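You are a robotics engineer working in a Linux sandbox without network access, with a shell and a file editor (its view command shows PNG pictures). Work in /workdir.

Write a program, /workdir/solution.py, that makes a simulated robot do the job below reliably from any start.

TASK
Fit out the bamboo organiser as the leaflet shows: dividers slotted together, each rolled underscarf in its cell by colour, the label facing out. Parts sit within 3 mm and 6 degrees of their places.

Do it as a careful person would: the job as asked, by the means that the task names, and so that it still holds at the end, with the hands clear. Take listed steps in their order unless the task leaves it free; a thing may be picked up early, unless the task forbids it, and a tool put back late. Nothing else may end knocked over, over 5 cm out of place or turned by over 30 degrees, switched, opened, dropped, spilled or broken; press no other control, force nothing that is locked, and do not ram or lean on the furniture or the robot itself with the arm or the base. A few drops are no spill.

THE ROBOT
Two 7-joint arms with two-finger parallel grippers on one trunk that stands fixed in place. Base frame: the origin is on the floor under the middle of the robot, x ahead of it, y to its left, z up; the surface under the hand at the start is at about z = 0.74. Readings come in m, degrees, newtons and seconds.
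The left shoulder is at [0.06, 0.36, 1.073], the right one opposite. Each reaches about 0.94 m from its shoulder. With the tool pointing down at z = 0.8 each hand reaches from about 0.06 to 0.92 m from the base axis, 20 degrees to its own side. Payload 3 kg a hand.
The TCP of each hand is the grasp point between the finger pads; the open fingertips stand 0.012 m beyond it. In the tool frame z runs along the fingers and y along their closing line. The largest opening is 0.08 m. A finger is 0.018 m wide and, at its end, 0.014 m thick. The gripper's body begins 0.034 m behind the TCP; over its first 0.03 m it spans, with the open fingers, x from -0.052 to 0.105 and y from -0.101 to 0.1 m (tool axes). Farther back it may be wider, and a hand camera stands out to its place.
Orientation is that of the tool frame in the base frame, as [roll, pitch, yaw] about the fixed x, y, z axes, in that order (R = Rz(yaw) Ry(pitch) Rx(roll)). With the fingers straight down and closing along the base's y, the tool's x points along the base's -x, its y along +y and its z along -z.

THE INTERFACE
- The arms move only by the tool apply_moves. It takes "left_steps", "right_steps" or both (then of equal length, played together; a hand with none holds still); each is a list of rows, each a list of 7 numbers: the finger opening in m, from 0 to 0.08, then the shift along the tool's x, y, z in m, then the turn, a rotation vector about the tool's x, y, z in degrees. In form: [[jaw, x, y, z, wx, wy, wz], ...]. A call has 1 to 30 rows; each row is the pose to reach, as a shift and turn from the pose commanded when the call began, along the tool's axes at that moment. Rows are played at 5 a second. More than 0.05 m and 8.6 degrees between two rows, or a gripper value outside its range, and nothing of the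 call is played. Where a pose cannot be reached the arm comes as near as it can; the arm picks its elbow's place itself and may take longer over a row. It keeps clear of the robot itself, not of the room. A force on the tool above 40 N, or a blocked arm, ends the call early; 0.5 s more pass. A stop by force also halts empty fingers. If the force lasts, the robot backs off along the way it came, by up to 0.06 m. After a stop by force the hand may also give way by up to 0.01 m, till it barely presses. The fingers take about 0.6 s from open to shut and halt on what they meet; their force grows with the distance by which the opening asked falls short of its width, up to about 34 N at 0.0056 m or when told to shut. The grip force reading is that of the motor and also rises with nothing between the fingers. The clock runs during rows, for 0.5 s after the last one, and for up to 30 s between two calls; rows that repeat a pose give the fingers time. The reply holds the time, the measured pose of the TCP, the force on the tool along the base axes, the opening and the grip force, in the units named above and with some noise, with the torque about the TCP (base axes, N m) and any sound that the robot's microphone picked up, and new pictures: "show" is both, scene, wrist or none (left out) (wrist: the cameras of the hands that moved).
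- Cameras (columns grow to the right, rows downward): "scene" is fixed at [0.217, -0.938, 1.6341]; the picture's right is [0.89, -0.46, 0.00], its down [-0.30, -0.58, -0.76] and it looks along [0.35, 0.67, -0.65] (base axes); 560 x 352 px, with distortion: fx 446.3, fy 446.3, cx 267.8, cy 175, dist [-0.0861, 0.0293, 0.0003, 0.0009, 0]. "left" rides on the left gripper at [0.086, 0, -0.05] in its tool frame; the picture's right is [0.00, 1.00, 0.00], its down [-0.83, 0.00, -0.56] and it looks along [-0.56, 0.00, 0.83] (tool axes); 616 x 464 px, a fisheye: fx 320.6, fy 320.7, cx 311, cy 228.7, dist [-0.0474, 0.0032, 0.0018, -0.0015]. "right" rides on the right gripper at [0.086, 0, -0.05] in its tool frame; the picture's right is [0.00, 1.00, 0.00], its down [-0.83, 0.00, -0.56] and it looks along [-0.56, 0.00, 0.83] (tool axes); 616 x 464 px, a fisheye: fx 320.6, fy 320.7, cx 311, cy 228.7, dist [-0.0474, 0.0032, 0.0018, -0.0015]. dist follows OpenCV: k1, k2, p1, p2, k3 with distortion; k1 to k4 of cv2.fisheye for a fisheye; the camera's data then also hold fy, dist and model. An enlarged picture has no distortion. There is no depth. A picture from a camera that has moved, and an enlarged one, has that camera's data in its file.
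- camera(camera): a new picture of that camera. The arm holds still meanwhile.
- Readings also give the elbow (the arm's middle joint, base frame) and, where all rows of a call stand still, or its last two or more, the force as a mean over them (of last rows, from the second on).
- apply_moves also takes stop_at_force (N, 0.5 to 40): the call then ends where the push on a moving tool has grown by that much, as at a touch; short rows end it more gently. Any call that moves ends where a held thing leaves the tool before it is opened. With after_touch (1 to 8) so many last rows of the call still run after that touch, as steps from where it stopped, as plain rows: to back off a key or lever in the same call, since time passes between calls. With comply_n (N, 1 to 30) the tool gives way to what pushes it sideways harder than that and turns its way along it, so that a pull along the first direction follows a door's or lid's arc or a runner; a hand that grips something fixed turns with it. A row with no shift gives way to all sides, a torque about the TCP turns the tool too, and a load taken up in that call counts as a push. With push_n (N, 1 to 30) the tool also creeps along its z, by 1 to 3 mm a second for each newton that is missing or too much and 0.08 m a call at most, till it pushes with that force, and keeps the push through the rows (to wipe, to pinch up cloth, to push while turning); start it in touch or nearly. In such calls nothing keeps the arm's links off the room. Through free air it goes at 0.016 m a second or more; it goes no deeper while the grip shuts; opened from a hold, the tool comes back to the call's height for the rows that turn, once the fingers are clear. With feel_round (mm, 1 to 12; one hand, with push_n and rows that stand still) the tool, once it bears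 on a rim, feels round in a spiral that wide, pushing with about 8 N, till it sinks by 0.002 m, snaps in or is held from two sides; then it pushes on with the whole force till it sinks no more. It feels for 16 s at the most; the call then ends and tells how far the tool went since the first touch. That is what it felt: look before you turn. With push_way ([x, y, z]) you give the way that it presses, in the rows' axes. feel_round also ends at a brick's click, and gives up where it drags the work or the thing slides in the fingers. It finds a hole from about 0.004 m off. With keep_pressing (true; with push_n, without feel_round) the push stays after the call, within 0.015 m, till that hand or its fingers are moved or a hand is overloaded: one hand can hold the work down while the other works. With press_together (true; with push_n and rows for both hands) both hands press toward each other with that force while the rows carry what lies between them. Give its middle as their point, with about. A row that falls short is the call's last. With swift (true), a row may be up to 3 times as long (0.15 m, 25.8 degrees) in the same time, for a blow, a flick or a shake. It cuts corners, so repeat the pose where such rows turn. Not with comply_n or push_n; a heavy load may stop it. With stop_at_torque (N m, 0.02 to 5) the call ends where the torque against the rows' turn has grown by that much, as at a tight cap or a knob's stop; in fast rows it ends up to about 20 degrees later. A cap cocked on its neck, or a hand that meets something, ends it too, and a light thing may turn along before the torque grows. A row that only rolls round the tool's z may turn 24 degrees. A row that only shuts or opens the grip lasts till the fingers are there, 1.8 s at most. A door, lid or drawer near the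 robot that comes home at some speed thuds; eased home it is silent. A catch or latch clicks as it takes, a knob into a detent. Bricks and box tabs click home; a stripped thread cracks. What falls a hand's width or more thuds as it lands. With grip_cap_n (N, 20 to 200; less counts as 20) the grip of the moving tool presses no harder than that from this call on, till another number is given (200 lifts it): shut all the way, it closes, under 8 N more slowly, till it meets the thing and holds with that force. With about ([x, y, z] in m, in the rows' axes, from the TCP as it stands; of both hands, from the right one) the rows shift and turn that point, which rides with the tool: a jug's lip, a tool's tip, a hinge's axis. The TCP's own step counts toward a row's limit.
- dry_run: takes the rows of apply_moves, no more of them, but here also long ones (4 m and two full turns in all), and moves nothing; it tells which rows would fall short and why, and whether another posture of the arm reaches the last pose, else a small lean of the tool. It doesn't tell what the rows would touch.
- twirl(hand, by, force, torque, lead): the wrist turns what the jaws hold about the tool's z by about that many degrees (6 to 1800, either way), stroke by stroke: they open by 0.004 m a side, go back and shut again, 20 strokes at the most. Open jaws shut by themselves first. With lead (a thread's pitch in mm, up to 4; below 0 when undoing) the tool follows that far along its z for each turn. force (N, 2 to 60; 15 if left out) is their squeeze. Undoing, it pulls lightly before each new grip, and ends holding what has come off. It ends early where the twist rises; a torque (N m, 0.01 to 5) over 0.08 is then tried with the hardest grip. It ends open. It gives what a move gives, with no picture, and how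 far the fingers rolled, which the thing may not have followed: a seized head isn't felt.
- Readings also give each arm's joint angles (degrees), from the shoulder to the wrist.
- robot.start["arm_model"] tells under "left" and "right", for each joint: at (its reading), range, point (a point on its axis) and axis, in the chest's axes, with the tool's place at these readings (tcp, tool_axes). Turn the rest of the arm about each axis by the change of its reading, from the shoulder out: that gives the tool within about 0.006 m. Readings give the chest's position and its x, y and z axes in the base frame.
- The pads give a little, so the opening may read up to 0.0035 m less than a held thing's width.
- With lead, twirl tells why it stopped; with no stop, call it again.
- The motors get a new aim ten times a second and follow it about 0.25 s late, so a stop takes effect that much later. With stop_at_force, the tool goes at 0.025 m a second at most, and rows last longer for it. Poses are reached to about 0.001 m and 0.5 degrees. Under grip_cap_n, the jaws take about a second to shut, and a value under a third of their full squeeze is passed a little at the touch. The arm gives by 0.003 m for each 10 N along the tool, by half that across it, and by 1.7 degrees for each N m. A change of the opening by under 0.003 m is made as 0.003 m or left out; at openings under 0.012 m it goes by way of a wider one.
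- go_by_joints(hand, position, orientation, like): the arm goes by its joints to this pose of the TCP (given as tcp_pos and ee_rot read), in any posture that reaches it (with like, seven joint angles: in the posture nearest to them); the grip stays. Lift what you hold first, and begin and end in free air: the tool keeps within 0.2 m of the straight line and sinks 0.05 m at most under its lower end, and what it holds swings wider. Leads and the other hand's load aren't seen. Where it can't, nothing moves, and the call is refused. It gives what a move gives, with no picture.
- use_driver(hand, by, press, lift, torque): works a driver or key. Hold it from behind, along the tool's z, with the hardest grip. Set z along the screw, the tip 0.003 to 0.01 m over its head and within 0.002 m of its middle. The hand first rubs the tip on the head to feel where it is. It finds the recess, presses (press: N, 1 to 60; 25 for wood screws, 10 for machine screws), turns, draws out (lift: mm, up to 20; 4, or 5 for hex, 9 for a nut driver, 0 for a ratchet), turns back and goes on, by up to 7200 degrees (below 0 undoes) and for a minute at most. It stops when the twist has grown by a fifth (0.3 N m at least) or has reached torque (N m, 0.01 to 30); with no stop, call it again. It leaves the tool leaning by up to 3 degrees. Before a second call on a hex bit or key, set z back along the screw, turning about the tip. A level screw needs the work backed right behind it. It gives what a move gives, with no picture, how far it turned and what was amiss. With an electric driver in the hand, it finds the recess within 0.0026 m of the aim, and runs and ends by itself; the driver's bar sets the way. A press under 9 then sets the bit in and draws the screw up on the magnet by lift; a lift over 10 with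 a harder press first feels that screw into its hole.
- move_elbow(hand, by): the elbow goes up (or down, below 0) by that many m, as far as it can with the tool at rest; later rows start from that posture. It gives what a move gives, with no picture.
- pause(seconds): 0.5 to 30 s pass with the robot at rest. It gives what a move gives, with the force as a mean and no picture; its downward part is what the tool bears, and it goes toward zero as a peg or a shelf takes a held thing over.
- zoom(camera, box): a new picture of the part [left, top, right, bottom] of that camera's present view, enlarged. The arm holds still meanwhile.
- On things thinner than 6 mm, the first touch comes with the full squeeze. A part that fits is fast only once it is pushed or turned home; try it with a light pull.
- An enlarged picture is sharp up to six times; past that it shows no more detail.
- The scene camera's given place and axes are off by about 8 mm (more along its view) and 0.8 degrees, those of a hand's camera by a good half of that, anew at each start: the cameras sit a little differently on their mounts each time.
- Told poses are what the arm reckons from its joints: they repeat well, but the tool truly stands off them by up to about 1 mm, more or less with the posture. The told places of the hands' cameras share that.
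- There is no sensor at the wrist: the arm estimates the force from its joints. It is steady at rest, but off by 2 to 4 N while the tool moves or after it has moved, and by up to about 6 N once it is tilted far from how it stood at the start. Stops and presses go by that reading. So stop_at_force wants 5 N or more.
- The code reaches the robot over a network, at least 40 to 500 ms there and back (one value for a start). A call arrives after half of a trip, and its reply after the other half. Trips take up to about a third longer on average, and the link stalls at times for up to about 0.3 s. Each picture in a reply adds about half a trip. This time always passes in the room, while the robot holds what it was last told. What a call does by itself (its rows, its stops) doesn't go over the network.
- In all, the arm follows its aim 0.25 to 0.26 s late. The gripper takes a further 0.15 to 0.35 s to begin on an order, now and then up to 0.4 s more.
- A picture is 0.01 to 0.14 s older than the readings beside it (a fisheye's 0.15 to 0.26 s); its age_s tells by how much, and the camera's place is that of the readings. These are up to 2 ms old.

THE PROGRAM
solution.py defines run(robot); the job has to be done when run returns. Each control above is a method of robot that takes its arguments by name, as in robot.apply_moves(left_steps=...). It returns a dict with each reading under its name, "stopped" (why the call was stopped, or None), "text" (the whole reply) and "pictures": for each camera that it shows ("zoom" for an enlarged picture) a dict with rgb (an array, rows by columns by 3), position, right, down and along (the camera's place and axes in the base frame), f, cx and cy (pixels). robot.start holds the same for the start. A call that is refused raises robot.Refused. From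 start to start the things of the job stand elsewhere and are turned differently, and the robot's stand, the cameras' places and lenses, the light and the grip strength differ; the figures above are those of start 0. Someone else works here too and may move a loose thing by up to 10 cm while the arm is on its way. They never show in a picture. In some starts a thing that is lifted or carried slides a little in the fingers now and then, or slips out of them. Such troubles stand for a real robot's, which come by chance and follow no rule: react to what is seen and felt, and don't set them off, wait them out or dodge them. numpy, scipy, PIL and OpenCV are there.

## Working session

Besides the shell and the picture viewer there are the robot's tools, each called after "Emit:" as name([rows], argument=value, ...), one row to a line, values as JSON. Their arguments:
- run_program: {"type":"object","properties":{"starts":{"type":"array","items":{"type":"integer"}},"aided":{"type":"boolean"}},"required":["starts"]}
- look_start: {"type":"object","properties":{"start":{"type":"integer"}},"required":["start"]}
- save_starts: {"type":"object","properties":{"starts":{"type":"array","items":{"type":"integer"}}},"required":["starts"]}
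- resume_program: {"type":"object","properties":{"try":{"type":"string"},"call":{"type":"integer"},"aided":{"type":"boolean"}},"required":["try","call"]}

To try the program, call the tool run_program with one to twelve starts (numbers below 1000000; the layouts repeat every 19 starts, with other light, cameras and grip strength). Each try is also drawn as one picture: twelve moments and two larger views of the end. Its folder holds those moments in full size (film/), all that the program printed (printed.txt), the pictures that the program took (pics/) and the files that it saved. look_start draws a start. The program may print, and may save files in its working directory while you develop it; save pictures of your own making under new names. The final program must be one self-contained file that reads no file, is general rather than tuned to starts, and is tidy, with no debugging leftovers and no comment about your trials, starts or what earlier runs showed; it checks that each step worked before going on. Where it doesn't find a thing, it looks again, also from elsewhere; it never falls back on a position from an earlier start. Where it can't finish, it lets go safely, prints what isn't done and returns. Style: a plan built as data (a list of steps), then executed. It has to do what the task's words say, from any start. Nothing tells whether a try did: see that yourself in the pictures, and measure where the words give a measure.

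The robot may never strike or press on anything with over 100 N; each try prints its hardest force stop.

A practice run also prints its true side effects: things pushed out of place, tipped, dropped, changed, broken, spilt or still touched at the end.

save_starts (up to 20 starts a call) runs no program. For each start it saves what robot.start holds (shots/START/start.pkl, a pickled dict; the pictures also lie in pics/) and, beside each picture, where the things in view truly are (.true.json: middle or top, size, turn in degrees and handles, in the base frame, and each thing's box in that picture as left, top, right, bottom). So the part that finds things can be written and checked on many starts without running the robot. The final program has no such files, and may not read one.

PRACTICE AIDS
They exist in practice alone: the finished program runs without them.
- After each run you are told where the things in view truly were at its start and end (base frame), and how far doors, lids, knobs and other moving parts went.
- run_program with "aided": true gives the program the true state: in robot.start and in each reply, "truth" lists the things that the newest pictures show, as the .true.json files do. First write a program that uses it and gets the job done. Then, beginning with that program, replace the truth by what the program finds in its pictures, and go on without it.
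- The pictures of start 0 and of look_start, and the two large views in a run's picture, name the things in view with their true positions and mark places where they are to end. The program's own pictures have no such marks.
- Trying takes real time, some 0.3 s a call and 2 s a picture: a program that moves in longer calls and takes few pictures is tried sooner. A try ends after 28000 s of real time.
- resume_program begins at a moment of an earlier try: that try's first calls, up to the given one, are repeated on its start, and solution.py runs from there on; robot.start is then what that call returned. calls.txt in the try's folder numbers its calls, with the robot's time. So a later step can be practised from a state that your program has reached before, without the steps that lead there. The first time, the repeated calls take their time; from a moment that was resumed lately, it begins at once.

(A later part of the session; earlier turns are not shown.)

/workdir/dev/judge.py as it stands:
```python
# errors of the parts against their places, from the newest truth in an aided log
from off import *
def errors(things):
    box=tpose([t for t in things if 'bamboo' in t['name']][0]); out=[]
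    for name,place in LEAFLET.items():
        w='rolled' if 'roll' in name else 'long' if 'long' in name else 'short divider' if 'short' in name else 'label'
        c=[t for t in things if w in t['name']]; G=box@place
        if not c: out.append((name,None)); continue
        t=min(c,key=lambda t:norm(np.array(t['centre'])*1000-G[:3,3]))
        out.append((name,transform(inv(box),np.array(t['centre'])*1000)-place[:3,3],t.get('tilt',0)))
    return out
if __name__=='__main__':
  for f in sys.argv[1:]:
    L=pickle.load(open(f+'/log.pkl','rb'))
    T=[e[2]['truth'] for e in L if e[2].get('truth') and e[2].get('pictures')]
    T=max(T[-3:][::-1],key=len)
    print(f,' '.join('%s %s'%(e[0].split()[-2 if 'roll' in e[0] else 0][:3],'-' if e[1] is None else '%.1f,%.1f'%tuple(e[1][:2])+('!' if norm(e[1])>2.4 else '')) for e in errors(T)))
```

Emit:
run_program(starts=[128,129,130,131,132,133,134,135,136,137,138,139], aided=true)

```text
start 128: the program ran to its end; ended at 567 s after 253 calls; force stops 0; side effects: none; picture: runs/045_start128/film.png
truly, at the start (base frame, m): bamboo organiser middle [0.658, 0.109, 0.765], turned -99.0 degrees; long divider middle [0.585, 0.433, 0.765], turned 15.0 degrees; short divider middle [0.604, 0.359, 0.765], turned 15.0 degrees; long divider middle [0.595, 0.396, 0.765], turned 15.0 degrees; short divider middle [0.614, 0.322, 0.765], turned 15.0 degrees; label card middle [0.623, 0.285, 0.768], turned 15.0 degrees; rolled underscarf middle [0.538, -0.158, 0.774], turned 105.0 degrees; rolled underscarf middle [0.687, -0.26, 0.774], turned 135.0 degrees; rolled underscarf middle [0.485, -0.065, 0.774], turned 56.0 degrees; rolled underscarf middle [0.733, -0.061, 0.774], turned -133.0 degrees; rolled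 underscarf middle [0.613, -0.233, 0.774], turned -82.0 degrees; rolled underscarf middle [0.617, -0.097, 0.774], turned -44.0 degrees; rolled underscarf middle [0.476, -0.264, 0.774], turned 27.0 degrees; rolled underscarf middle [0.607, -0.299, 0.774], turned -178.0 degrees; rolled underscarf middle [0.761, -0.135, 0.774], turned 84.0 degrees; short arm middle [0.524, -0.365, 0.754], turned 0.0 degrees
truly, at the end (base frame, m): bamboo organiser middle [0.66, 0.105, 0.765], turned -99.0 degrees; long divider middle [0.635, 0.108, 0.768], turned -99.0 degrees; short divider middle [0.667, 0.135, 0.768], turned -9.0 degrees; long divider middle [0.689, 0.1, 0.768], turned -99.0 degrees; short divider middle [0.657, 0.073, 0.768], turned -9.0 degrees; label card middle [0.573, 0.117, 0.775], turned -99.0 degrees; rolled underscarf middle [0.618, 0.176, 0.782], turned 136.0 degrees; rolled underscarf middle [0.607, 0.113, 0.782], turned 156.0 degrees; rolled underscarf middle [0.597, 0.049, 0.782], turned 57.0 degrees; rolled underscarf middle [0.672, 0.167, 0.782], turned -112.0 degrees; rolled underscarf middle [0.662, 0.104, 0.782], turned -61.0 degrees; rolled underscarf middle [0.652, 0.041, 0.782], turned -43.0 degrees; rolled underscarf middle [0.727, 0.159, 0.782], turned -142.0 degrees; rolled underscarf middle [0.716, 0.096, 0.782], turned 143.0 degrees; rolled underscarf middle [0.706, 0.032, 0.782], turned 55.0 degrees; short arm middle [0.524, -0.365, 0.754], turned 0.0 degrees
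#253 All parts are seen to sit in their places.
#253 cpu 21 real 415

start 129: the program ran to its end; ended at 632 s after 254 calls; force stops 0; side effects: none; picture: runs/045_start129/film.png
truly, at the start (base frame, m): bamboo organiser middle [0.672, 0.076, 0.765], turned 172.0 degrees; long divider middle [0.593, 0.395, 0.765], turned 38.0 degrees; short divider middle [0.639, 0.334, 0.765], turned 38.0 degrees; long divider middle [0.616, 0.364, 0.765], turned 38.0 degrees; short divider middle [0.662, 0.304, 0.765], turned 38.0 degrees; label card middle [0.685, 0.274, 0.768], turned 38.0 degrees; rolled underscarf middle [0.626, -0.229, 0.774], turned 114.0 degrees; rolled underscarf middle [0.788, -0.306, 0.774], turned 118.0 degrees; rolled underscarf middle [0.52, -0.097, 0.774], turned -5.0 degrees; rolled underscarf middle [0.751, -0.098, 0.774], turned 77.0 degrees; rolled underscarf middle [0.381, -0.163, 0.774], turned 164.0 degrees; rolled underscarf middle [0.622, -0.076, 0.774], turned -55.0 degrees; rolled underscarf middle [0.456, -0.195, 0.774], turned 106.0 degrees; rolled underscarf middle [0.667, -0.318, 0.774], turned -4.0 degrees; rolled underscarf middle [0.811, -0.231, 0.774], turned 78.0 degrees; divider rack middle [0.639, 0.334, 0.748], turned -52.0 degrees
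truly, at the end (base frame, m): bamboo organiser middle [0.674, 0.072, 0.765], turned 172.0 degrees; long divider middle [0.678, 0.097, 0.768], turned -8.0 degrees; short divider middle [0.706, 0.065, 0.768], turned -97.0 degrees; long divider middle [0.67, 0.042, 0.768], turned -8.0 degrees; short divider middle [0.643, 0.074, 0.768], turned -98.0 degrees; label card middle [0.686, 0.159, 0.775], turned 172.0 degrees; rolled underscarf middle [0.745, 0.115, 0.782], turned -34.0 degrees; rolled underscarf middle [0.681, 0.123, 0.782], turned 160.0 degrees; rolled underscarf middle [0.617, 0.133, 0.782], turned 7.0 degrees; rolled underscarf middle [0.738, 0.061, 0.782], turned -61.0 degrees; rolled underscarf middle [0.674, 0.07, 0.782], turned 135.0 degrees; rolled underscarf middle [0.611, 0.078, 0.782], turned -72.0 degrees; rolled underscarf middle [0.73, 0.006, 0.782], turned 168.0 degrees; rolled underscarf middle [0.666, 0.014, 0.782], turned 38.0 degrees; rolled underscarf middle [0.603, 0.024, 0.782], turned 70.0 degrees
#254 All parts are seen to sit in their places.
#254 cpu 22 real 447

start 130: the program ran to its end; ended at 566 s after 265 calls; force stops 0; side effects: none; picture: runs/045_start130/film.png
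truly, at the start (base frame, m): bamboo organiser middle [0.685, 0.165, 0.765], turned 25.0 degrees; long divider middle [0.727, 0.513, 0.765], turned -18.0 degrees; short divider middle [0.704, 0.441, 0.765], turned -18.0 degrees; long divider middle [0.716, 0.477, 0.765], turned -18.0 degrees; short divider middle [0.692, 0.404, 0.765], turned -18.0 degrees; label card middle [0.681, 0.368, 0.768], turned -18.0 degrees; rolled underscarf middle [0.771, -0.113, 0.774], turned 76.0 degrees; rolled underscarf middle [0.851, -0.227, 0.774], turned 129.0 degrees; rolled underscarf middle [0.623, -0.054, 0.774], turned -71.0 degrees; rolled underscarf middle [0.855, -0.06, 0.774], turned 142.0 degrees; rolled underscarf middle [0.575, -0.225, 0.774], turned -152.0 degrees; rolled underscarf middle [0.864, 0.046, 0.774], turned 92.0 degrees; rolled underscarf middle [0.496, -0.03, 0.774], turned -126.0 degrees; rolled underscarf middle [0.684, -0.135, 0.774], turned 108.0 degrees; rolled underscarf middle [0.756, -0.032, 0.774], turned -94.0 degrees; short arm middle [0.624, -0.315, 0.754], turned 0.0 degrees
truly, at the end (base frame, m): bamboo organiser middle [0.688, 0.166, 0.765], turned 25.0 degrees; long divider middle [0.698, 0.143, 0.768], turned 25.0 degrees; short divider middle [0.658, 0.154, 0.768], turned -65.0 degrees; long divider middle [0.675, 0.193, 0.768], turned 25.0 degrees; short divider middle [0.715, 0.182, 0.768], turned -65.0 degrees; label card middle [0.725, 0.087, 0.775], turned 24.0 degrees; rolled underscarf middle [0.651, 0.091, 0.782], turned 151.0 degrees; rolled underscarf middle [0.708, 0.118, 0.782], turned -166.0 degrees; rolled underscarf middle [0.768, 0.145, 0.782], turned -47.0 degrees; rolled underscarf middle [0.629, 0.141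, 0.782], turned -143.0 degrees; rolled underscarf middle [0.686, 0.169, 0.782], turned -127.0 degrees; rolled underscarf middle [0.744, 0.195, 0.782], turned -93.0 degrees; rolled underscarf middle [0.606, 0.192, 0.782], turned -101.0 degrees; rolled underscarf middle [0.663, 0.218, 0.782], turned 123.0 degrees; rolled underscarf middle [0.721, 0.246, 0.782], turned -59.0 degrees
#265 All parts are seen to sit in their places.
#265 cpu 24 real 435

start 131: the program ran to its end; ended at 547 s after 251 calls; force stops 0; side effects: none; picture: runs/045_start131/film.png
truly, at the start (base frame, m): bamboo organiser middle [0.7, 0.063, 0.765], turned 2.0 degrees; long divider middle [0.66, 0.351, 0.765], turned 26.0 degrees; short divider middle [0.693, 0.283, 0.765], turned 26.0 degrees; long divider middle [0.676, 0.317, 0.765], turned 26.0 degrees; short divider middle [0.71, 0.249, 0.765], turned 26.0 degrees; label card middle [0.726, 0.215, 0.768], turned 26.0 degrees; rolled underscarf middle [0.723, -0.239, 0.774], turned 82.0 degrees; rolled underscarf middle [0.829, -0.311, 0.774], turned -95.0 degrees; rolled underscarf middle [0.513, -0.061, 0.774], turned 31.0 degrees; rolled underscarf middle [0.807, -0.091, 0.774], turned -79.0 degrees; rolled underscarf middle [0.588, -0.315, 0.774], turned -65.0 degrees; rolled underscarf middle [0.702, -0.085, 0.774], turned -53.0 degrees; rolled underscarf middle [0.642, -0.214, 0.774], turned -117.0 degrees; rolled underscarf middle [0.682, -0.336, 0.774], turned -78.0 degrees; rolled underscarf middle [0.867, -0.23, 0.774], turned 124.0 degrees; short arm middle [0.624, -0.415, 0.754], turned 0.0 degrees
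truly, at the end (base frame, m): bamboo organiser middle [0.7, 0.061, 0.765], turned 2.0 degrees; long divider middle [0.701, 0.036, 0.768], turned 2.0 degrees; short divider middle [0.668, 0.063, 0.768], turned -88.0 degrees; long divider middle [0.699, 0.091, 0.768], turned 2.0 degrees; short divider middle [0.732, 0.065, 0.768], turned -88.0 degrees; label card middle [0.703, -0.026, 0.775], turned 2.0 degrees; rolled underscarf middle [0.638, 0.005, 0.782], turned 130.0 degrees; rolled underscarf middle [0.702, 0.008, 0.782], turned -43.0 degrees; rolled underscarf middle [0.765, 0.011, 0.782], turned 3.0 degrees; rolled underscarf middle [0.636, 0.061, 0.782], turned -47.0 degrees; rolled underscarf middle [0.7, 0.063, 0.782], turned -13.0 degrees; rolled underscarf middle [0.764, 0.066, 0.782], turned -41.0 degrees; rolled underscarf middle [0.634, 0.116, 0.782], turned -86.0 degrees; rolled underscarf middle [0.699, 0.118, 0.782], turned -46.0 degrees; rolled underscarf middle [0.761, 0.121, 0.782], turned 136.0 degrees
#251 All parts are seen to sit in their places.
#251 cpu 21 real 401

start 132: the program ran to its end; ended at 577 s after 277 calls; force stops 0; side effects: none; picture: runs/045_start132/film.png
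truly, at the start (base frame, m): bamboo organiser middle [0.6, 0.064, 0.765], turned -98.0 degrees; long divider middle [0.686, 0.407, 0.765], turned -16.0 degrees; short divider middle [0.665, 0.334, 0.765], turned -16.0 degrees; long divider middle [0.676, 0.37, 0.765], turned -16.0 degrees; short divider middle [0.655, 0.297, 0.765], turned -16.0 degrees; label card middle [0.645, 0.261, 0.768], turned -16.0 degrees; rolled underscarf middle [0.576, -0.19, 0.774], turned 106.0 degrees; rolled underscarf middle [0.804, -0.311, 0.774], turned 98.0 degrees; rolled underscarf middle [0.474, -0.151, 0.774], turned -134.0 degrees; rolled underscarf middle [0.699, -0.1, 0.774], turned -13.0 degrees; rolled underscarf middle [0.542, -0.361, 0.774], turned -62.0 degrees; rolled underscarf middle [0.607, -0.114, 0.774], turned 65.0 degrees; rolled underscarf middle [0.327, -0.102, 0.774], turned 171.0 degrees; rolled underscarf middle [0.615, -0.314, 0.774], turned -14.0 degrees; rolled underscarf middle [0.672, -0.191, 0.774], turned 103.0 degrees; divider rack middle [0.665, 0.334, 0.748], turned -106.0 degrees
truly, at the end (base frame, m): bamboo organiser middle [0.6, 0.059, 0.765], turned -97.0 degrees; long divider middle [0.576, 0.063, 0.768], turned -97.0 degrees; short divider middle [0.607, 0.09, 0.768], turned -7.0 degrees; long divider middle [0.63, 0.056, 0.768], turned -97.0 degrees; short divider middle [0.598, 0.027, 0.768], turned -8.0 degrees; label card middle [0.514, 0.071, 0.775], turned -98.0 degrees; rolled underscarf middle [0.557, 0.129, 0.782], turned 119.0 degrees; rolled underscarf middle [0.548, 0.066, 0.782], turned 101.0 degrees; rolled underscarf middle [0.54, 0.003, 0.782], turned -91.0 degrees; rolled underscarf middle [0.611, 0.122, 0.782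], turned 2.0 degrees; rolled underscarf middle [0.603, 0.059, 0.782], turned -30.0 degrees; rolled underscarf middle [0.595, -0.005, 0.782], turned 49.0 degrees; rolled underscarf middle [0.665, 0.115, 0.782], turned -146.0 degrees; rolled underscarf middle [0.658, 0.052, 0.782], turned 28.0 degrees; rolled underscarf middle [0.649, -0.012, 0.782], turned 115.0 degrees; short arm middle [0.524, -0.415, 0.754], turned 0.0 degrees
#213 fit the brown roll: the brown roll is no longer between the fingers
#225 fit the brown roll: the brown roll is not where it was
#277 All parts are seen to sit in their places.
#277 cpu 34 real 431

start 133: the program ran to its end; ended at 597 s after 250 calls; force stops 0; side effects: none; picture: runs/045_start133/film.png
truly, at the start (base frame, m): bamboo organiser middle [0.65, 0.07, 0.765], turned 163.0 degrees; long divider middle [0.574, 0.408, 0.765], turned -3.0 degrees; short divider middle [0.57, 0.332, 0.765], turned -3.0 degrees; long divider middle [0.572, 0.37, 0.765], turned -3.0 degrees; short divider middle [0.568, 0.294, 0.765], turned -3.0 degrees; label card middle [0.566, 0.256, 0.768], turned -3.0 degrees; rolled underscarf middle [0.617, -0.222, 0.774], turned 69.0 degrees; rolled underscarf middle [0.884, -0.284, 0.774], turned -144.0 degrees; rolled underscarf middle [0.457, -0.083, 0.774], turned -155.0 degrees; rolled underscarf middle [0.754, -0.133, 0.774], turned -22.0 degrees; rolled underscarf middle [0.39, -0.292, 0.774], turned 158.0 degrees; rolled underscarf middle [0.663, -0.108, 0.774], turned -28.0 degrees; rolled underscarf middle [0.427, -0.163, 0.774], turned -180.0 degrees; rolled underscarf middle [0.577, -0.298, 0.774], turned 164.0 degrees; rolled underscarf middle [0.574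, -0.147, 0.774], turned 79.0 degrees; divider rack middle [0.57, 0.332, 0.748], turned -93.0 degrees
truly, at the end (base frame, m): bamboo organiser middle [0.651, 0.066, 0.765], turned 163.0 degrees; long divider middle [0.658, 0.09, 0.768], turned -17.0 degrees; short divider middle [0.681, 0.055, 0.768], turned -107.0 degrees; long divider middle [0.642, 0.037, 0.768], turned -17.0 degrees; short divider middle [0.62, 0.073, 0.768], turned -107.0 degrees; label card middle [0.676, 0.149, 0.775], turned 163.0 degrees; rolled underscarf middle [0.727, 0.097, 0.782], turned 92.0 degrees; rolled underscarf middle [0.665, 0.117, 0.782], turned -111.0 degrees; rolled underscarf middle [0.604, 0.134, 0.782], turned -72.0 degrees; rolled underscarf middle [0.712, 0.045, 0.782], turned 21.0 degrees; rolled underscarf middle [0.65, 0.064, 0.782], turned -178.0 degrees; rolled underscarf middle [0.589, 0.082, 0.782], turned -55.0 degrees; rolled underscarf middle [0.695, -0.008, 0.782], turned -176.0 degrees; rolled underscarf middle [0.634, 0.011, 0.782], turned 177.0 degrees; rolled underscarf middle [0.572, 0.029, 0.782], turned 102.0 degrees; short arm middle [0.524, -0.415, 0.754], turned 0.0 degrees
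#250 All parts are seen to sit in their places.
#250 cpu 21 real 414

start 134: the program ran to its end; ended at 551 s after 254 calls; force stops 0; side effects: none; picture: runs/045_start134/film.png
truly, at the start (base frame, m): bamboo organiser middle [0.572, 0.044, 0.765], turned -8.0 degrees; long divider middle [0.586, 0.351, 0.765], turned 28.0 degrees; short divider middle [0.621, 0.284, 0.765], turned 28.0 degrees; long divider middle [0.604, 0.317, 0.765], turned 28.0 degrees; short divider middle [0.639, 0.25, 0.765], turned 28.0 degrees; label card middle [0.657, 0.217, 0.768], turned 28.0 degrees; rolled underscarf middle [0.659, -0.216, 0.774], turned 97.0 degrees; rolled underscarf middle [0.757, -0.242, 0.774], turned 52.0 degrees; rolled underscarf middle [0.466, -0.114, 0.774], turned -78.0 degrees; rolled underscarf middle [0.737, 0.068, 0.774], turned 160.0 degrees; rolled underscarf middle [0.559, -0.34, 0.774], turned 2.0 degrees; rolled underscarf middle [0.751, -0.126, 0.774], turned 52.0 degrees; rolled underscarf middle [0.501, -0.192, 0.774], turned 7.0 degrees; rolled underscarf middle [0.708, -0.326, 0.774], turned 59.0 degrees; rolled underscarf middle [0.883, -0.183, 0.774], turned 112.0 degrees; divider rack middle [0.621, 0.284, 0.748], turned -62.0 degrees
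truly, at the end (base frame, m): bamboo organiser middle [0.573, 0.042, 0.765], turned -8.0 degrees; long divider middle [0.569, 0.017, 0.768], turned -8.0 degrees; short divider middle [0.541, 0.049, 0.768], turned -98.0 degrees; long divider middle [0.577, 0.072, 0.768], turned -8.0 degrees; short divider middle [0.605, 0.04, 0.768], turned -98.0 degrees; label card middle [0.561, -0.045, 0.775], turned -9.0 degrees; rolled underscarf middle [0.503, -0.002, 0.782], turned 158.0 degrees; rolled underscarf middle [0.565, -0.011, 0.782], turned 84.0 degrees; rolled underscarf middle [0.628, -0.019, 0.782], turned -77.0 degrees; rolled underscarf middle [0.509, 0.054, 0.782], turned 122.0 degrees; rolled underscarf middle [0.572, 0.043, 0.782], turned 44.0 degrees; rolled underscarf middle [0.637, 0.034, 0.782], turned 74.0 degrees; rolled underscarf middle [0.518, 0.107, 0.782], turned 69.0 degrees; rolled underscarf middle [0.58, 0.098, 0.782], turned 90.0 degrees; rolled underscarf middle [0.645, 0.089, 0.782], turned 43.0 degrees
#254 All parts are seen to sit in their places.
#254 cpu 21 real 394

start 135: the program ran to its end; ended at 591 s after 274 calls; force stops 0; side effects: none; picture: runs/045_start135/film.png
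truly, at the start (base frame, m): bamboo organiser middle [0.71, 0.11, 0.765], turned -41.0 degrees; long divider middle [0.724, 0.464, 0.765], turned -8.0 degrees; short divider middle [0.713, 0.388, 0.765], turned -8.0 degrees; long divider middle [0.719, 0.426, 0.765], turned -8.0 degrees; short divider middle [0.708, 0.351, 0.765], turned -8.0 degrees; label card middle [0.703, 0.313, 0.768], turned -8.0 degrees; rolled underscarf middle [0.709, -0.186, 0.774], turned 77.0 degrees; rolled underscarf middle [0.846, -0.275, 0.774], turned 139.0 degrees; rolled underscarf middle [0.509, 0.012, 0.774], turned -163.0 degrees; rolled underscarf middle [0.79, -0.085, 0.774], turned -116.0 degrees; rolled underscarf middle [0.594, -0.228, 0.774], turned 140.0 degrees; rolled underscarf middle [0.662, -0.111, 0.774], turned 64.0 degrees; rolled underscarf middle [0.468, -0.086, 0.774], turned 60.0 degrees; rolled underscarf middle [0.683, -0.284, 0.774], turned -69.0 degrees; rolled underscarf middle [0.81, -0.179, 0.774], turned 82.0 degrees; short arm middle [0.624, -0.365, 0.754], turned 0.0 degrees
truly, at the end (base frame, m): bamboo organiser middle [0.714, 0.11, 0.765], turned -41.0 degrees; long divider middle [0.697, 0.091, 0.768], turned -41.0 degrees; short divider middle [0.691, 0.132, 0.768], turned 49.0 degrees; long divider middle [0.733, 0.132, 0.768], turned -41.0 degrees; short divider middle [0.739, 0.09, 0.768], turned 49.0 degrees; label card middle [0.657, 0.044, 0.775], turned -41.0 degrees; rolled underscarf middle [0.631, 0.111, 0.782], turned 106.0 degrees; rolled underscarf middle [0.68, 0.071, 0.782], turned 138.0 degrees; rolled underscarf middle [0.728, 0.028, 0.782], turned -134.0 degrees; rolled underscarf middle [0.667, 0.154, 0.782],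 turned -87.0 degrees; rolled underscarf middle [0.715, 0.111, 0.782], turned -141.0 degrees; rolled underscarf middle [0.763, 0.07, 0.782], turned 113.0 degrees; rolled underscarf middle [0.703, 0.195, 0.782], turned 99.0 degrees; rolled underscarf middle [0.752, 0.153, 0.782], turned 10.0 degrees; rolled underscarf middle [0.8, 0.111, 0.782], turned 110.0 degrees
#274 All parts are seen to sit in their places.
#274 cpu 25 real 416

start 136: the program ran to its end; ended at 612 s after 266 calls; force stops 0; side effects: none; picture: runs/045_start136/film.png
truly, at the start (base frame, m): bamboo organiser middle [0.665, 0.054, 0.765], turned -14.0 degrees; long divider middle [0.681, 0.4, 0.765], turned 20.0 degrees; short divider middle [0.708, 0.329, 0.765], turned 20.0 degrees; long divider middle [0.695, 0.364, 0.765], turned 20.0 degrees; short divider middle [0.721, 0.293, 0.765], turned 20.0 degrees; label card middle [0.734, 0.257, 0.768], turned 20.0 degrees; rolled underscarf middle [0.684, -0.253, 0.774], turned 77.0 degrees; rolled underscarf middle [0.764, -0.357, 0.774], turned 82.0 degrees; rolled underscarf middle [0.565, -0.164, 0.774], turned 165.0 degrees; rolled underscarf middle [0.8, -0.136, 0.774], turned -132.0 degrees; rolled underscarf middle [0.569, -0.347, 0.774], turned 73.0 degrees; rolled underscarf middle [0.656, -0.127, 0.774], turned 2.0 degrees; rolled underscarf middle [0.569, -0.242, 0.774], turned -19.0 degrees; rolled underscarf middle [0.658, -0.349, 0.774], turned 1.0 degrees; rolled underscarf middle [0.796, -0.231, 0.774], turned 110.0 degrees; divider rack middle [0.708, 0.329, 0.748], turned -70.0 degrees
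truly, at the end (base frame, m): bamboo organiser middle [0.667, 0.05, 0.765], turned -14.0 degrees; long divider middle [0.661, 0.027, 0.768], turned -14.0 degrees; short divider middle [0.637, 0.061, 0.768], turned -104.0 degrees; long divider middle [0.674, 0.08, 0.768], turned -14.0 degrees; short divider middle [0.698, 0.046, 0.768], turned -104.0 degrees; label card middle [0.645, -0.035, 0.775], turned -14.0 degrees; rolled underscarf middle [0.592, 0.015, 0.782], turned 113.0 degrees; rolled underscarf middle [0.654, 0.0, 0.782], turned 118.0 degrees; rolled underscarf middle [0.715, -0.015, 0.782], turned -179.0 degrees; rolled underscarf middle [0.605, 0.068, 0.782], turned -127.0 degrees; rolled underscarf middle [0.667, 0.053, 0.782], turned 109.0 degrees; rolled underscarf middle [0.729, 0.036, 0.782], turned 118.0 degrees; rolled underscarf middle [0.618, 0.122, 0.782], turned -43.0 degrees; rolled underscarf middle [0.681, 0.106, 0.782], turned 17.0 degrees; rolled underscarf middle [0.743, 0.09, 0.782], turned 166.0 degrees
#169 fit the purple roll: the purple roll is not where it was
#266 All parts are seen to sit in their places.
#266 cpu 28 real 443

start 137: the program ran to its end; ended at 582 s after 264 calls; force stops 0; side effects: none; picture: runs/045_start137/film.png
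truly, at the start (base frame, m): bamboo organiser middle [0.707, 0.126, 0.765], turned -76.0 degrees; long divider middle [0.661, 0.429, 0.765], turned -22.0 degrees; short divider middle [0.632, 0.359, 0.765], turned -22.0 degrees; long divider middle [0.647, 0.394, 0.765], turned -22.0 degrees; short divider middle [0.618, 0.324, 0.765], turned -22.0 degrees; label card middle [0.603, 0.289, 0.768], turned -22.0 degrees; rolled underscarf middle [0.631, -0.13, 0.774], turned -92.0 degrees; rolled underscarf middle [0.825, -0.272, 0.774], turned 155.0 degrees; rolled underscarf middle [0.466, -0.021, 0.774], turned 97.0 degrees; rolled underscarf middle [0.787, -0.064, 0.774], turned -155.0 degrees; rolled underscarf middle [0.638, -0.295, 0.774], turned -114.0 degrees; rolled underscarf middle [0.63, -0.045, 0.774], turned -132.0 degrees; rolled underscarf middle [0.5, -0.141, 0.774], turned 128.0 degrees; rolled underscarf middle [0.722, -0.252, 0.774], turned 85.0 degrees; rolled underscarf middle [0.78, -0.137, 0.774], turned 91.0 degrees; divider rack middle [0.632, 0.359, 0.748], turned -112.0 degrees
truly, at the end (base frame, m): bamboo organiser middle [0.71, 0.125, 0.765], turned -76.0 degrees; long divider middle [0.686, 0.119, 0.768], turned -76.0 degrees; short divider middle [0.705, 0.157, 0.768], turned 14.0 degrees; long divider middle [0.739, 0.133, 0.768], turned -76.0 degrees; short divider middle [0.72, 0.095, 0.768], turned 14.0 degrees; label card middle [0.626, 0.104, 0.775], turned -76.0 degrees; rolled underscarf middle [0.644, 0.175, 0.782], turned -68.0 degrees; rolled underscarf middle [0.659, 0.112, 0.782], turned -161.0 degrees; rolled underscarf middle [0.674, 0.051, 0.782], turned 111.0 degrees; rolled underscarf middle [0.697, 0.188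, 0.782], turned -61.0 degrees; rolled underscarf middle [0.713, 0.126, 0.782], turned -74.0 degrees; rolled underscarf middle [0.727, 0.064, 0.782], turned -77.0 degrees; rolled underscarf middle [0.75, 0.201, 0.782], turned 142.0 degrees; rolled underscarf middle [0.767, 0.14, 0.782], turned 129.0 degrees; rolled underscarf middle [0.782, 0.077, 0.782], turned 85.0 degrees
#264 All parts are seen to sit in their places.
#264 cpu 23 real 408

start 138: the program ran to its end; ended at 650 s after 265 calls; force stops 0; side effects: none; picture: runs/045_start138/film.png
truly, at the start (base frame, m): bamboo organiser middle [0.714, 0.072, 0.765], turned -24.0 degrees; long divider middle [0.725, 0.385, 0.765], turned -12.0 degrees; short divider middle [0.709, 0.311, 0.765], turned -12.0 degrees; long divider middle [0.717, 0.348, 0.765], turned -12.0 degrees; short divider middle [0.701, 0.274, 0.765], turned -12.0 degrees; label card middle [0.692, 0.237, 0.768], turned -12.0 degrees; rolled underscarf middle [0.587, -0.245, 0.774], turned 91.0 degrees; rolled underscarf middle [0.844, -0.278, 0.774], turned 155.0 degrees; rolled underscarf middle [0.412, -0.015, 0.774], turned 32.0 degrees; rolled underscarf middle [0.798, -0.103, 0.774], turned -111.0 degrees; rolled underscarf middle [0.568, -0.342, 0.774], turned -134.0 degrees; rolled underscarf middle [0.655, -0.137, 0.774], turned -50.0 degrees; rolled underscarf middle [0.508, -0.16, 0.774], turned -33.0 degrees; rolled underscarf middle [0.715, -0.29, 0.774], turned 27.0 degrees; rolled underscarf middle [0.753, -0.182, 0.774], turned 141.0 degrees; medium arm middle [0.744, -0.415, 0.754], turned 0.0 degrees
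truly, at the end (base frame, m): bamboo organiser middle [0.715, 0.068, 0.765], turned -24.0 degrees; long divider middle [0.705, 0.046, 0.768], turned -24.0 degrees; short divider middle [0.687, 0.084, 0.768], turned -114.0 degrees; long divider middle [0.728, 0.096, 0.768], turned -24.0 degrees; short divider middle [0.746, 0.058, 0.768], turned -114.0 degrees; label card middle [0.68, -0.012, 0.775], turned -24.0 degrees; rolled underscarf middle [0.635, 0.047, 0.782], turned 137.0 degrees; rolled underscarf middle [0.694, 0.021, 0.782], turned 172.0 degrees; rolled underscarf middle [0.752, -0.005, 0.782], turned 18.0 degrees; rolled underscarf middle [0.658, 0.096, 0.782], turned -45.0 degrees; rolled underscarf middle [0.715, 0.071, 0.782], turned -138.0 degrees; rolled underscarf middle [0.775, 0.046, 0.782], turned -45.0 degrees; rolled underscarf middle [0.68, 0.147, 0.782], turned -7.0 degrees; rolled underscarf middle [0.74, 0.121, 0.782], turned -157.0 degrees; rolled underscarf middle [0.798, 0.095, 0.782], turned -174.0 degrees
#265 All parts are seen to sit in their places.
#265 cpu 24 real 441

start 139: the program ran to its end; ended at 646 s after 249 calls; force stops 0; side effects: none; picture: runs/045_start139/film.png
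truly, at the start (base frame, m): bamboo organiser middle [0.709, 0.055, 0.765], turned 150.0 degrees; long divider middle [0.698, 0.411, 0.765], turned 8.0 degrees; short divider middle [0.708, 0.336, 0.765], turned 8.0 degrees; long divider middle [0.703, 0.374, 0.765], turned 8.0 degrees; short divider middle [0.714, 0.298, 0.765], turned 8.0 degrees; label card middle [0.719, 0.261, 0.768], turned 8.0 degrees; rolled underscarf middle [0.682, -0.215, 0.774], turned 91.0 degrees; rolled underscarf middle [0.829, -0.301, 0.774], turned -105.0 degrees; rolled underscarf middle [0.502, -0.12, 0.774], turned -92.0 degrees; rolled underscarf middle [0.776, -0.123, 0.774], turned 24.0 degrees; rolled underscarf middle [0.492, -0.225, 0.774], turned -97.0 degrees; rolled underscarf middle [0.63, -0.123, 0.774], turned -74.0 degrees; rolled underscarf middle [0.582, -0.211, 0.774], turned 20.0 degrees; rolled underscarf middle [0.605, -0.296, 0.774], turned -119.0 degrees; rolled underscarf middle [0.808, -0.197, 0.774], turned -1.0 degrees; short arm middle [0.574, -0.415, 0.754], turned 0.0 degrees
truly, at the end (base frame, m): bamboo organiser middle [0.71, 0.052, 0.765], turned 150.0 degrees; long divider middle [0.722, 0.073, 0.768], turned -30.0 degrees; short divider middle [0.737, 0.034, 0.768], turned -120.0 degrees; long divider middle [0.695, 0.026, 0.768], turned -30.0 degrees; short divider middle [0.681, 0.066, 0.768], turned -120.0 degrees; label card middle [0.754, 0.127, 0.775], turned 150.0 degrees; rolled underscarf middle [0.792, 0.065, 0.782], turned -69.0 degrees; rolled underscarf middle [0.735, 0.097, 0.782], turned -85.0 degrees; rolled underscarf middle [0.68, 0.128, 0.782], turned -21.0 degrees; rolled underscarf middle [0.764, 0.017, 0.782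], turned -36.0 degrees; rolled underscarf middle [0.709, 0.049, 0.782], turned -17.0 degrees; rolled underscarf middle [0.652, 0.082, 0.782], turned -84.0 degrees; rolled underscarf middle [0.736, -0.03, 0.782], turned -11.0 degrees; rolled underscarf middle [0.68, 0.001, 0.782], turned -109.0 degrees; rolled underscarf middle [0.625, 0.034, 0.782], turned 49.0 degrees
#249 All parts are seen to sit in their places.
#249 cpu 21 real 440
```

```bash
cd /workdir; ls; cat build.sh; ls src dev; cd dev; python judge.py ../runs/045_* | grep '!' | head -30; cat judge2.py
```

```text
build.sh
dev
pics
runs
shots
solution.py
src
start0
t_sum.py
#!/bin/bash
cd /workdir
if [ "$1" = final ]; then cat src/[a-z]_*.py | grep -v '^ *note(' > solution.py; else cat src/[a-z]_*.py dev/wrap.py $2 > solution.py; fi
python -c "import solution" && wc -l solution.py
dev:
ana1.py
ana2.py
base.py
cal.pkl
cases.py
collect.py
cs
drop.py
e1.py
e2.py
e3.py
e4.py
e5.py
ed.py
exp1.py
exp2.py
exp3.py
exp4.py
exp5.py
exp6.py
exp7.py
found.py
g1.py
g2.py
g3.py
hold.py
hunt.py
judge.py
judge2.py
kin.py
lay.py
mkcases.py
mkres.py
mont.py
off.py
r1.py
r2.py
replay.py
s2.py
s3.py
s4.py
shots.py
showlog.py
sim.py
states.pkl
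t1.py
t10.py
t11.py
t12.py
t13.py
t14.py
t15.py
t16.py
t17.py
t18.py
t19.py
t2.py
t20.py
t21.py
t22.py
t23.py
t24.py
t25.py
t26.py
t27.py
t28.py
t29.py
t3.py
t30.py
t31.py
t32.py
t33.py
t34.py
t35.py
t36.py
t37.py
t38.py
t39.py
t4.py
t40.py
t41.py
t42.py
t43.py
t44.py
t45.py
t46.py
t47.py
t48.py
t49.py
t5.py
t50.py
t51.py
t52.py
t53.py
t54.py
t55.py
t56.py
t57.py
t58.py
t59.py
t6.py
t60.py
t61.py
t62.py
t63.py
t64.py
t65.py
t66.py
t67.py
t68.py
t69.py
t7.py
t70.py
t71.py
t72.py
t73.py
t74.py
t75.py
t8.py
t9.py
tr2.py
trace.py
unsure.py
vis0.py
wrap.py
x_cam.npy
x_edge.py
x_plates.py
x_rolls.py
x_tcp.npy

src:
a_head.py
b_geom.py
c_arm.py
d_vis.py
e_things.py
f_search.py
g_table.py
h_move.py
i_job.py
../runs/045_start134 sec -0.2,-0.2 fir -0.5,-0.8 sec -0.0,-0.5 fir -0.7,-0.5 gre 0.5,-1.3 blu -0.9,-1.6 bla 0.8,-1.4 pin -1.0,-0.0 red -1.1,-2.1! pur 0.5,-2.0 whi 0.8,-1.3 tan -0.5,-1.6 bro -1.0,-0.8 lab 0.2,-0.5
# paste: start, box x y yaw, then x y of: long, short, long, short, label, nine rolls (mm)
import sys,numpy as np
P=dict(white=(-64,-55),tan=(0,-55),brown=(64,-55),pink=(-64,0),red=(0,0),purple=(64,0),green=(-64,55),blue=(0,55),black=(64,55))
for l in sys.stdin:
    v=np.array(l.split(),float); n=int(v[0]); b=v[1:3]; q=v[4:].reshape(-1,2)
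    r=q[5:]; T=np.array(list(P.values()),float)
    A=np.r_[q[:4],r]-b; a0=np.radians(v[3]); best=None
    for a in a0+np.radians(np.arange(-.5,.51,.1)):
        R=np.array([[np.cos(a),-np.sin(a)],[np.sin(a),np.cos(a)]]); u=(q-b)@R-[0,3]
        G=np.array([(0,27.5*np.sign(u[0,1])),(32*np.sign(u[1,0]),0),(0,27.5*np.sign(u[2,1])),(32*np.sign(u[3,0]),0),(0,-90.3),*T])
        e=np.linalg.norm(u-G,axis=1)
        if best is None or (e**2).sum()<(best**2).sum(): best=e
    print(n,'dividers %.1f label %.1f rolls'%(best[:4].max(),best[4]),best[5:].round(1))
```

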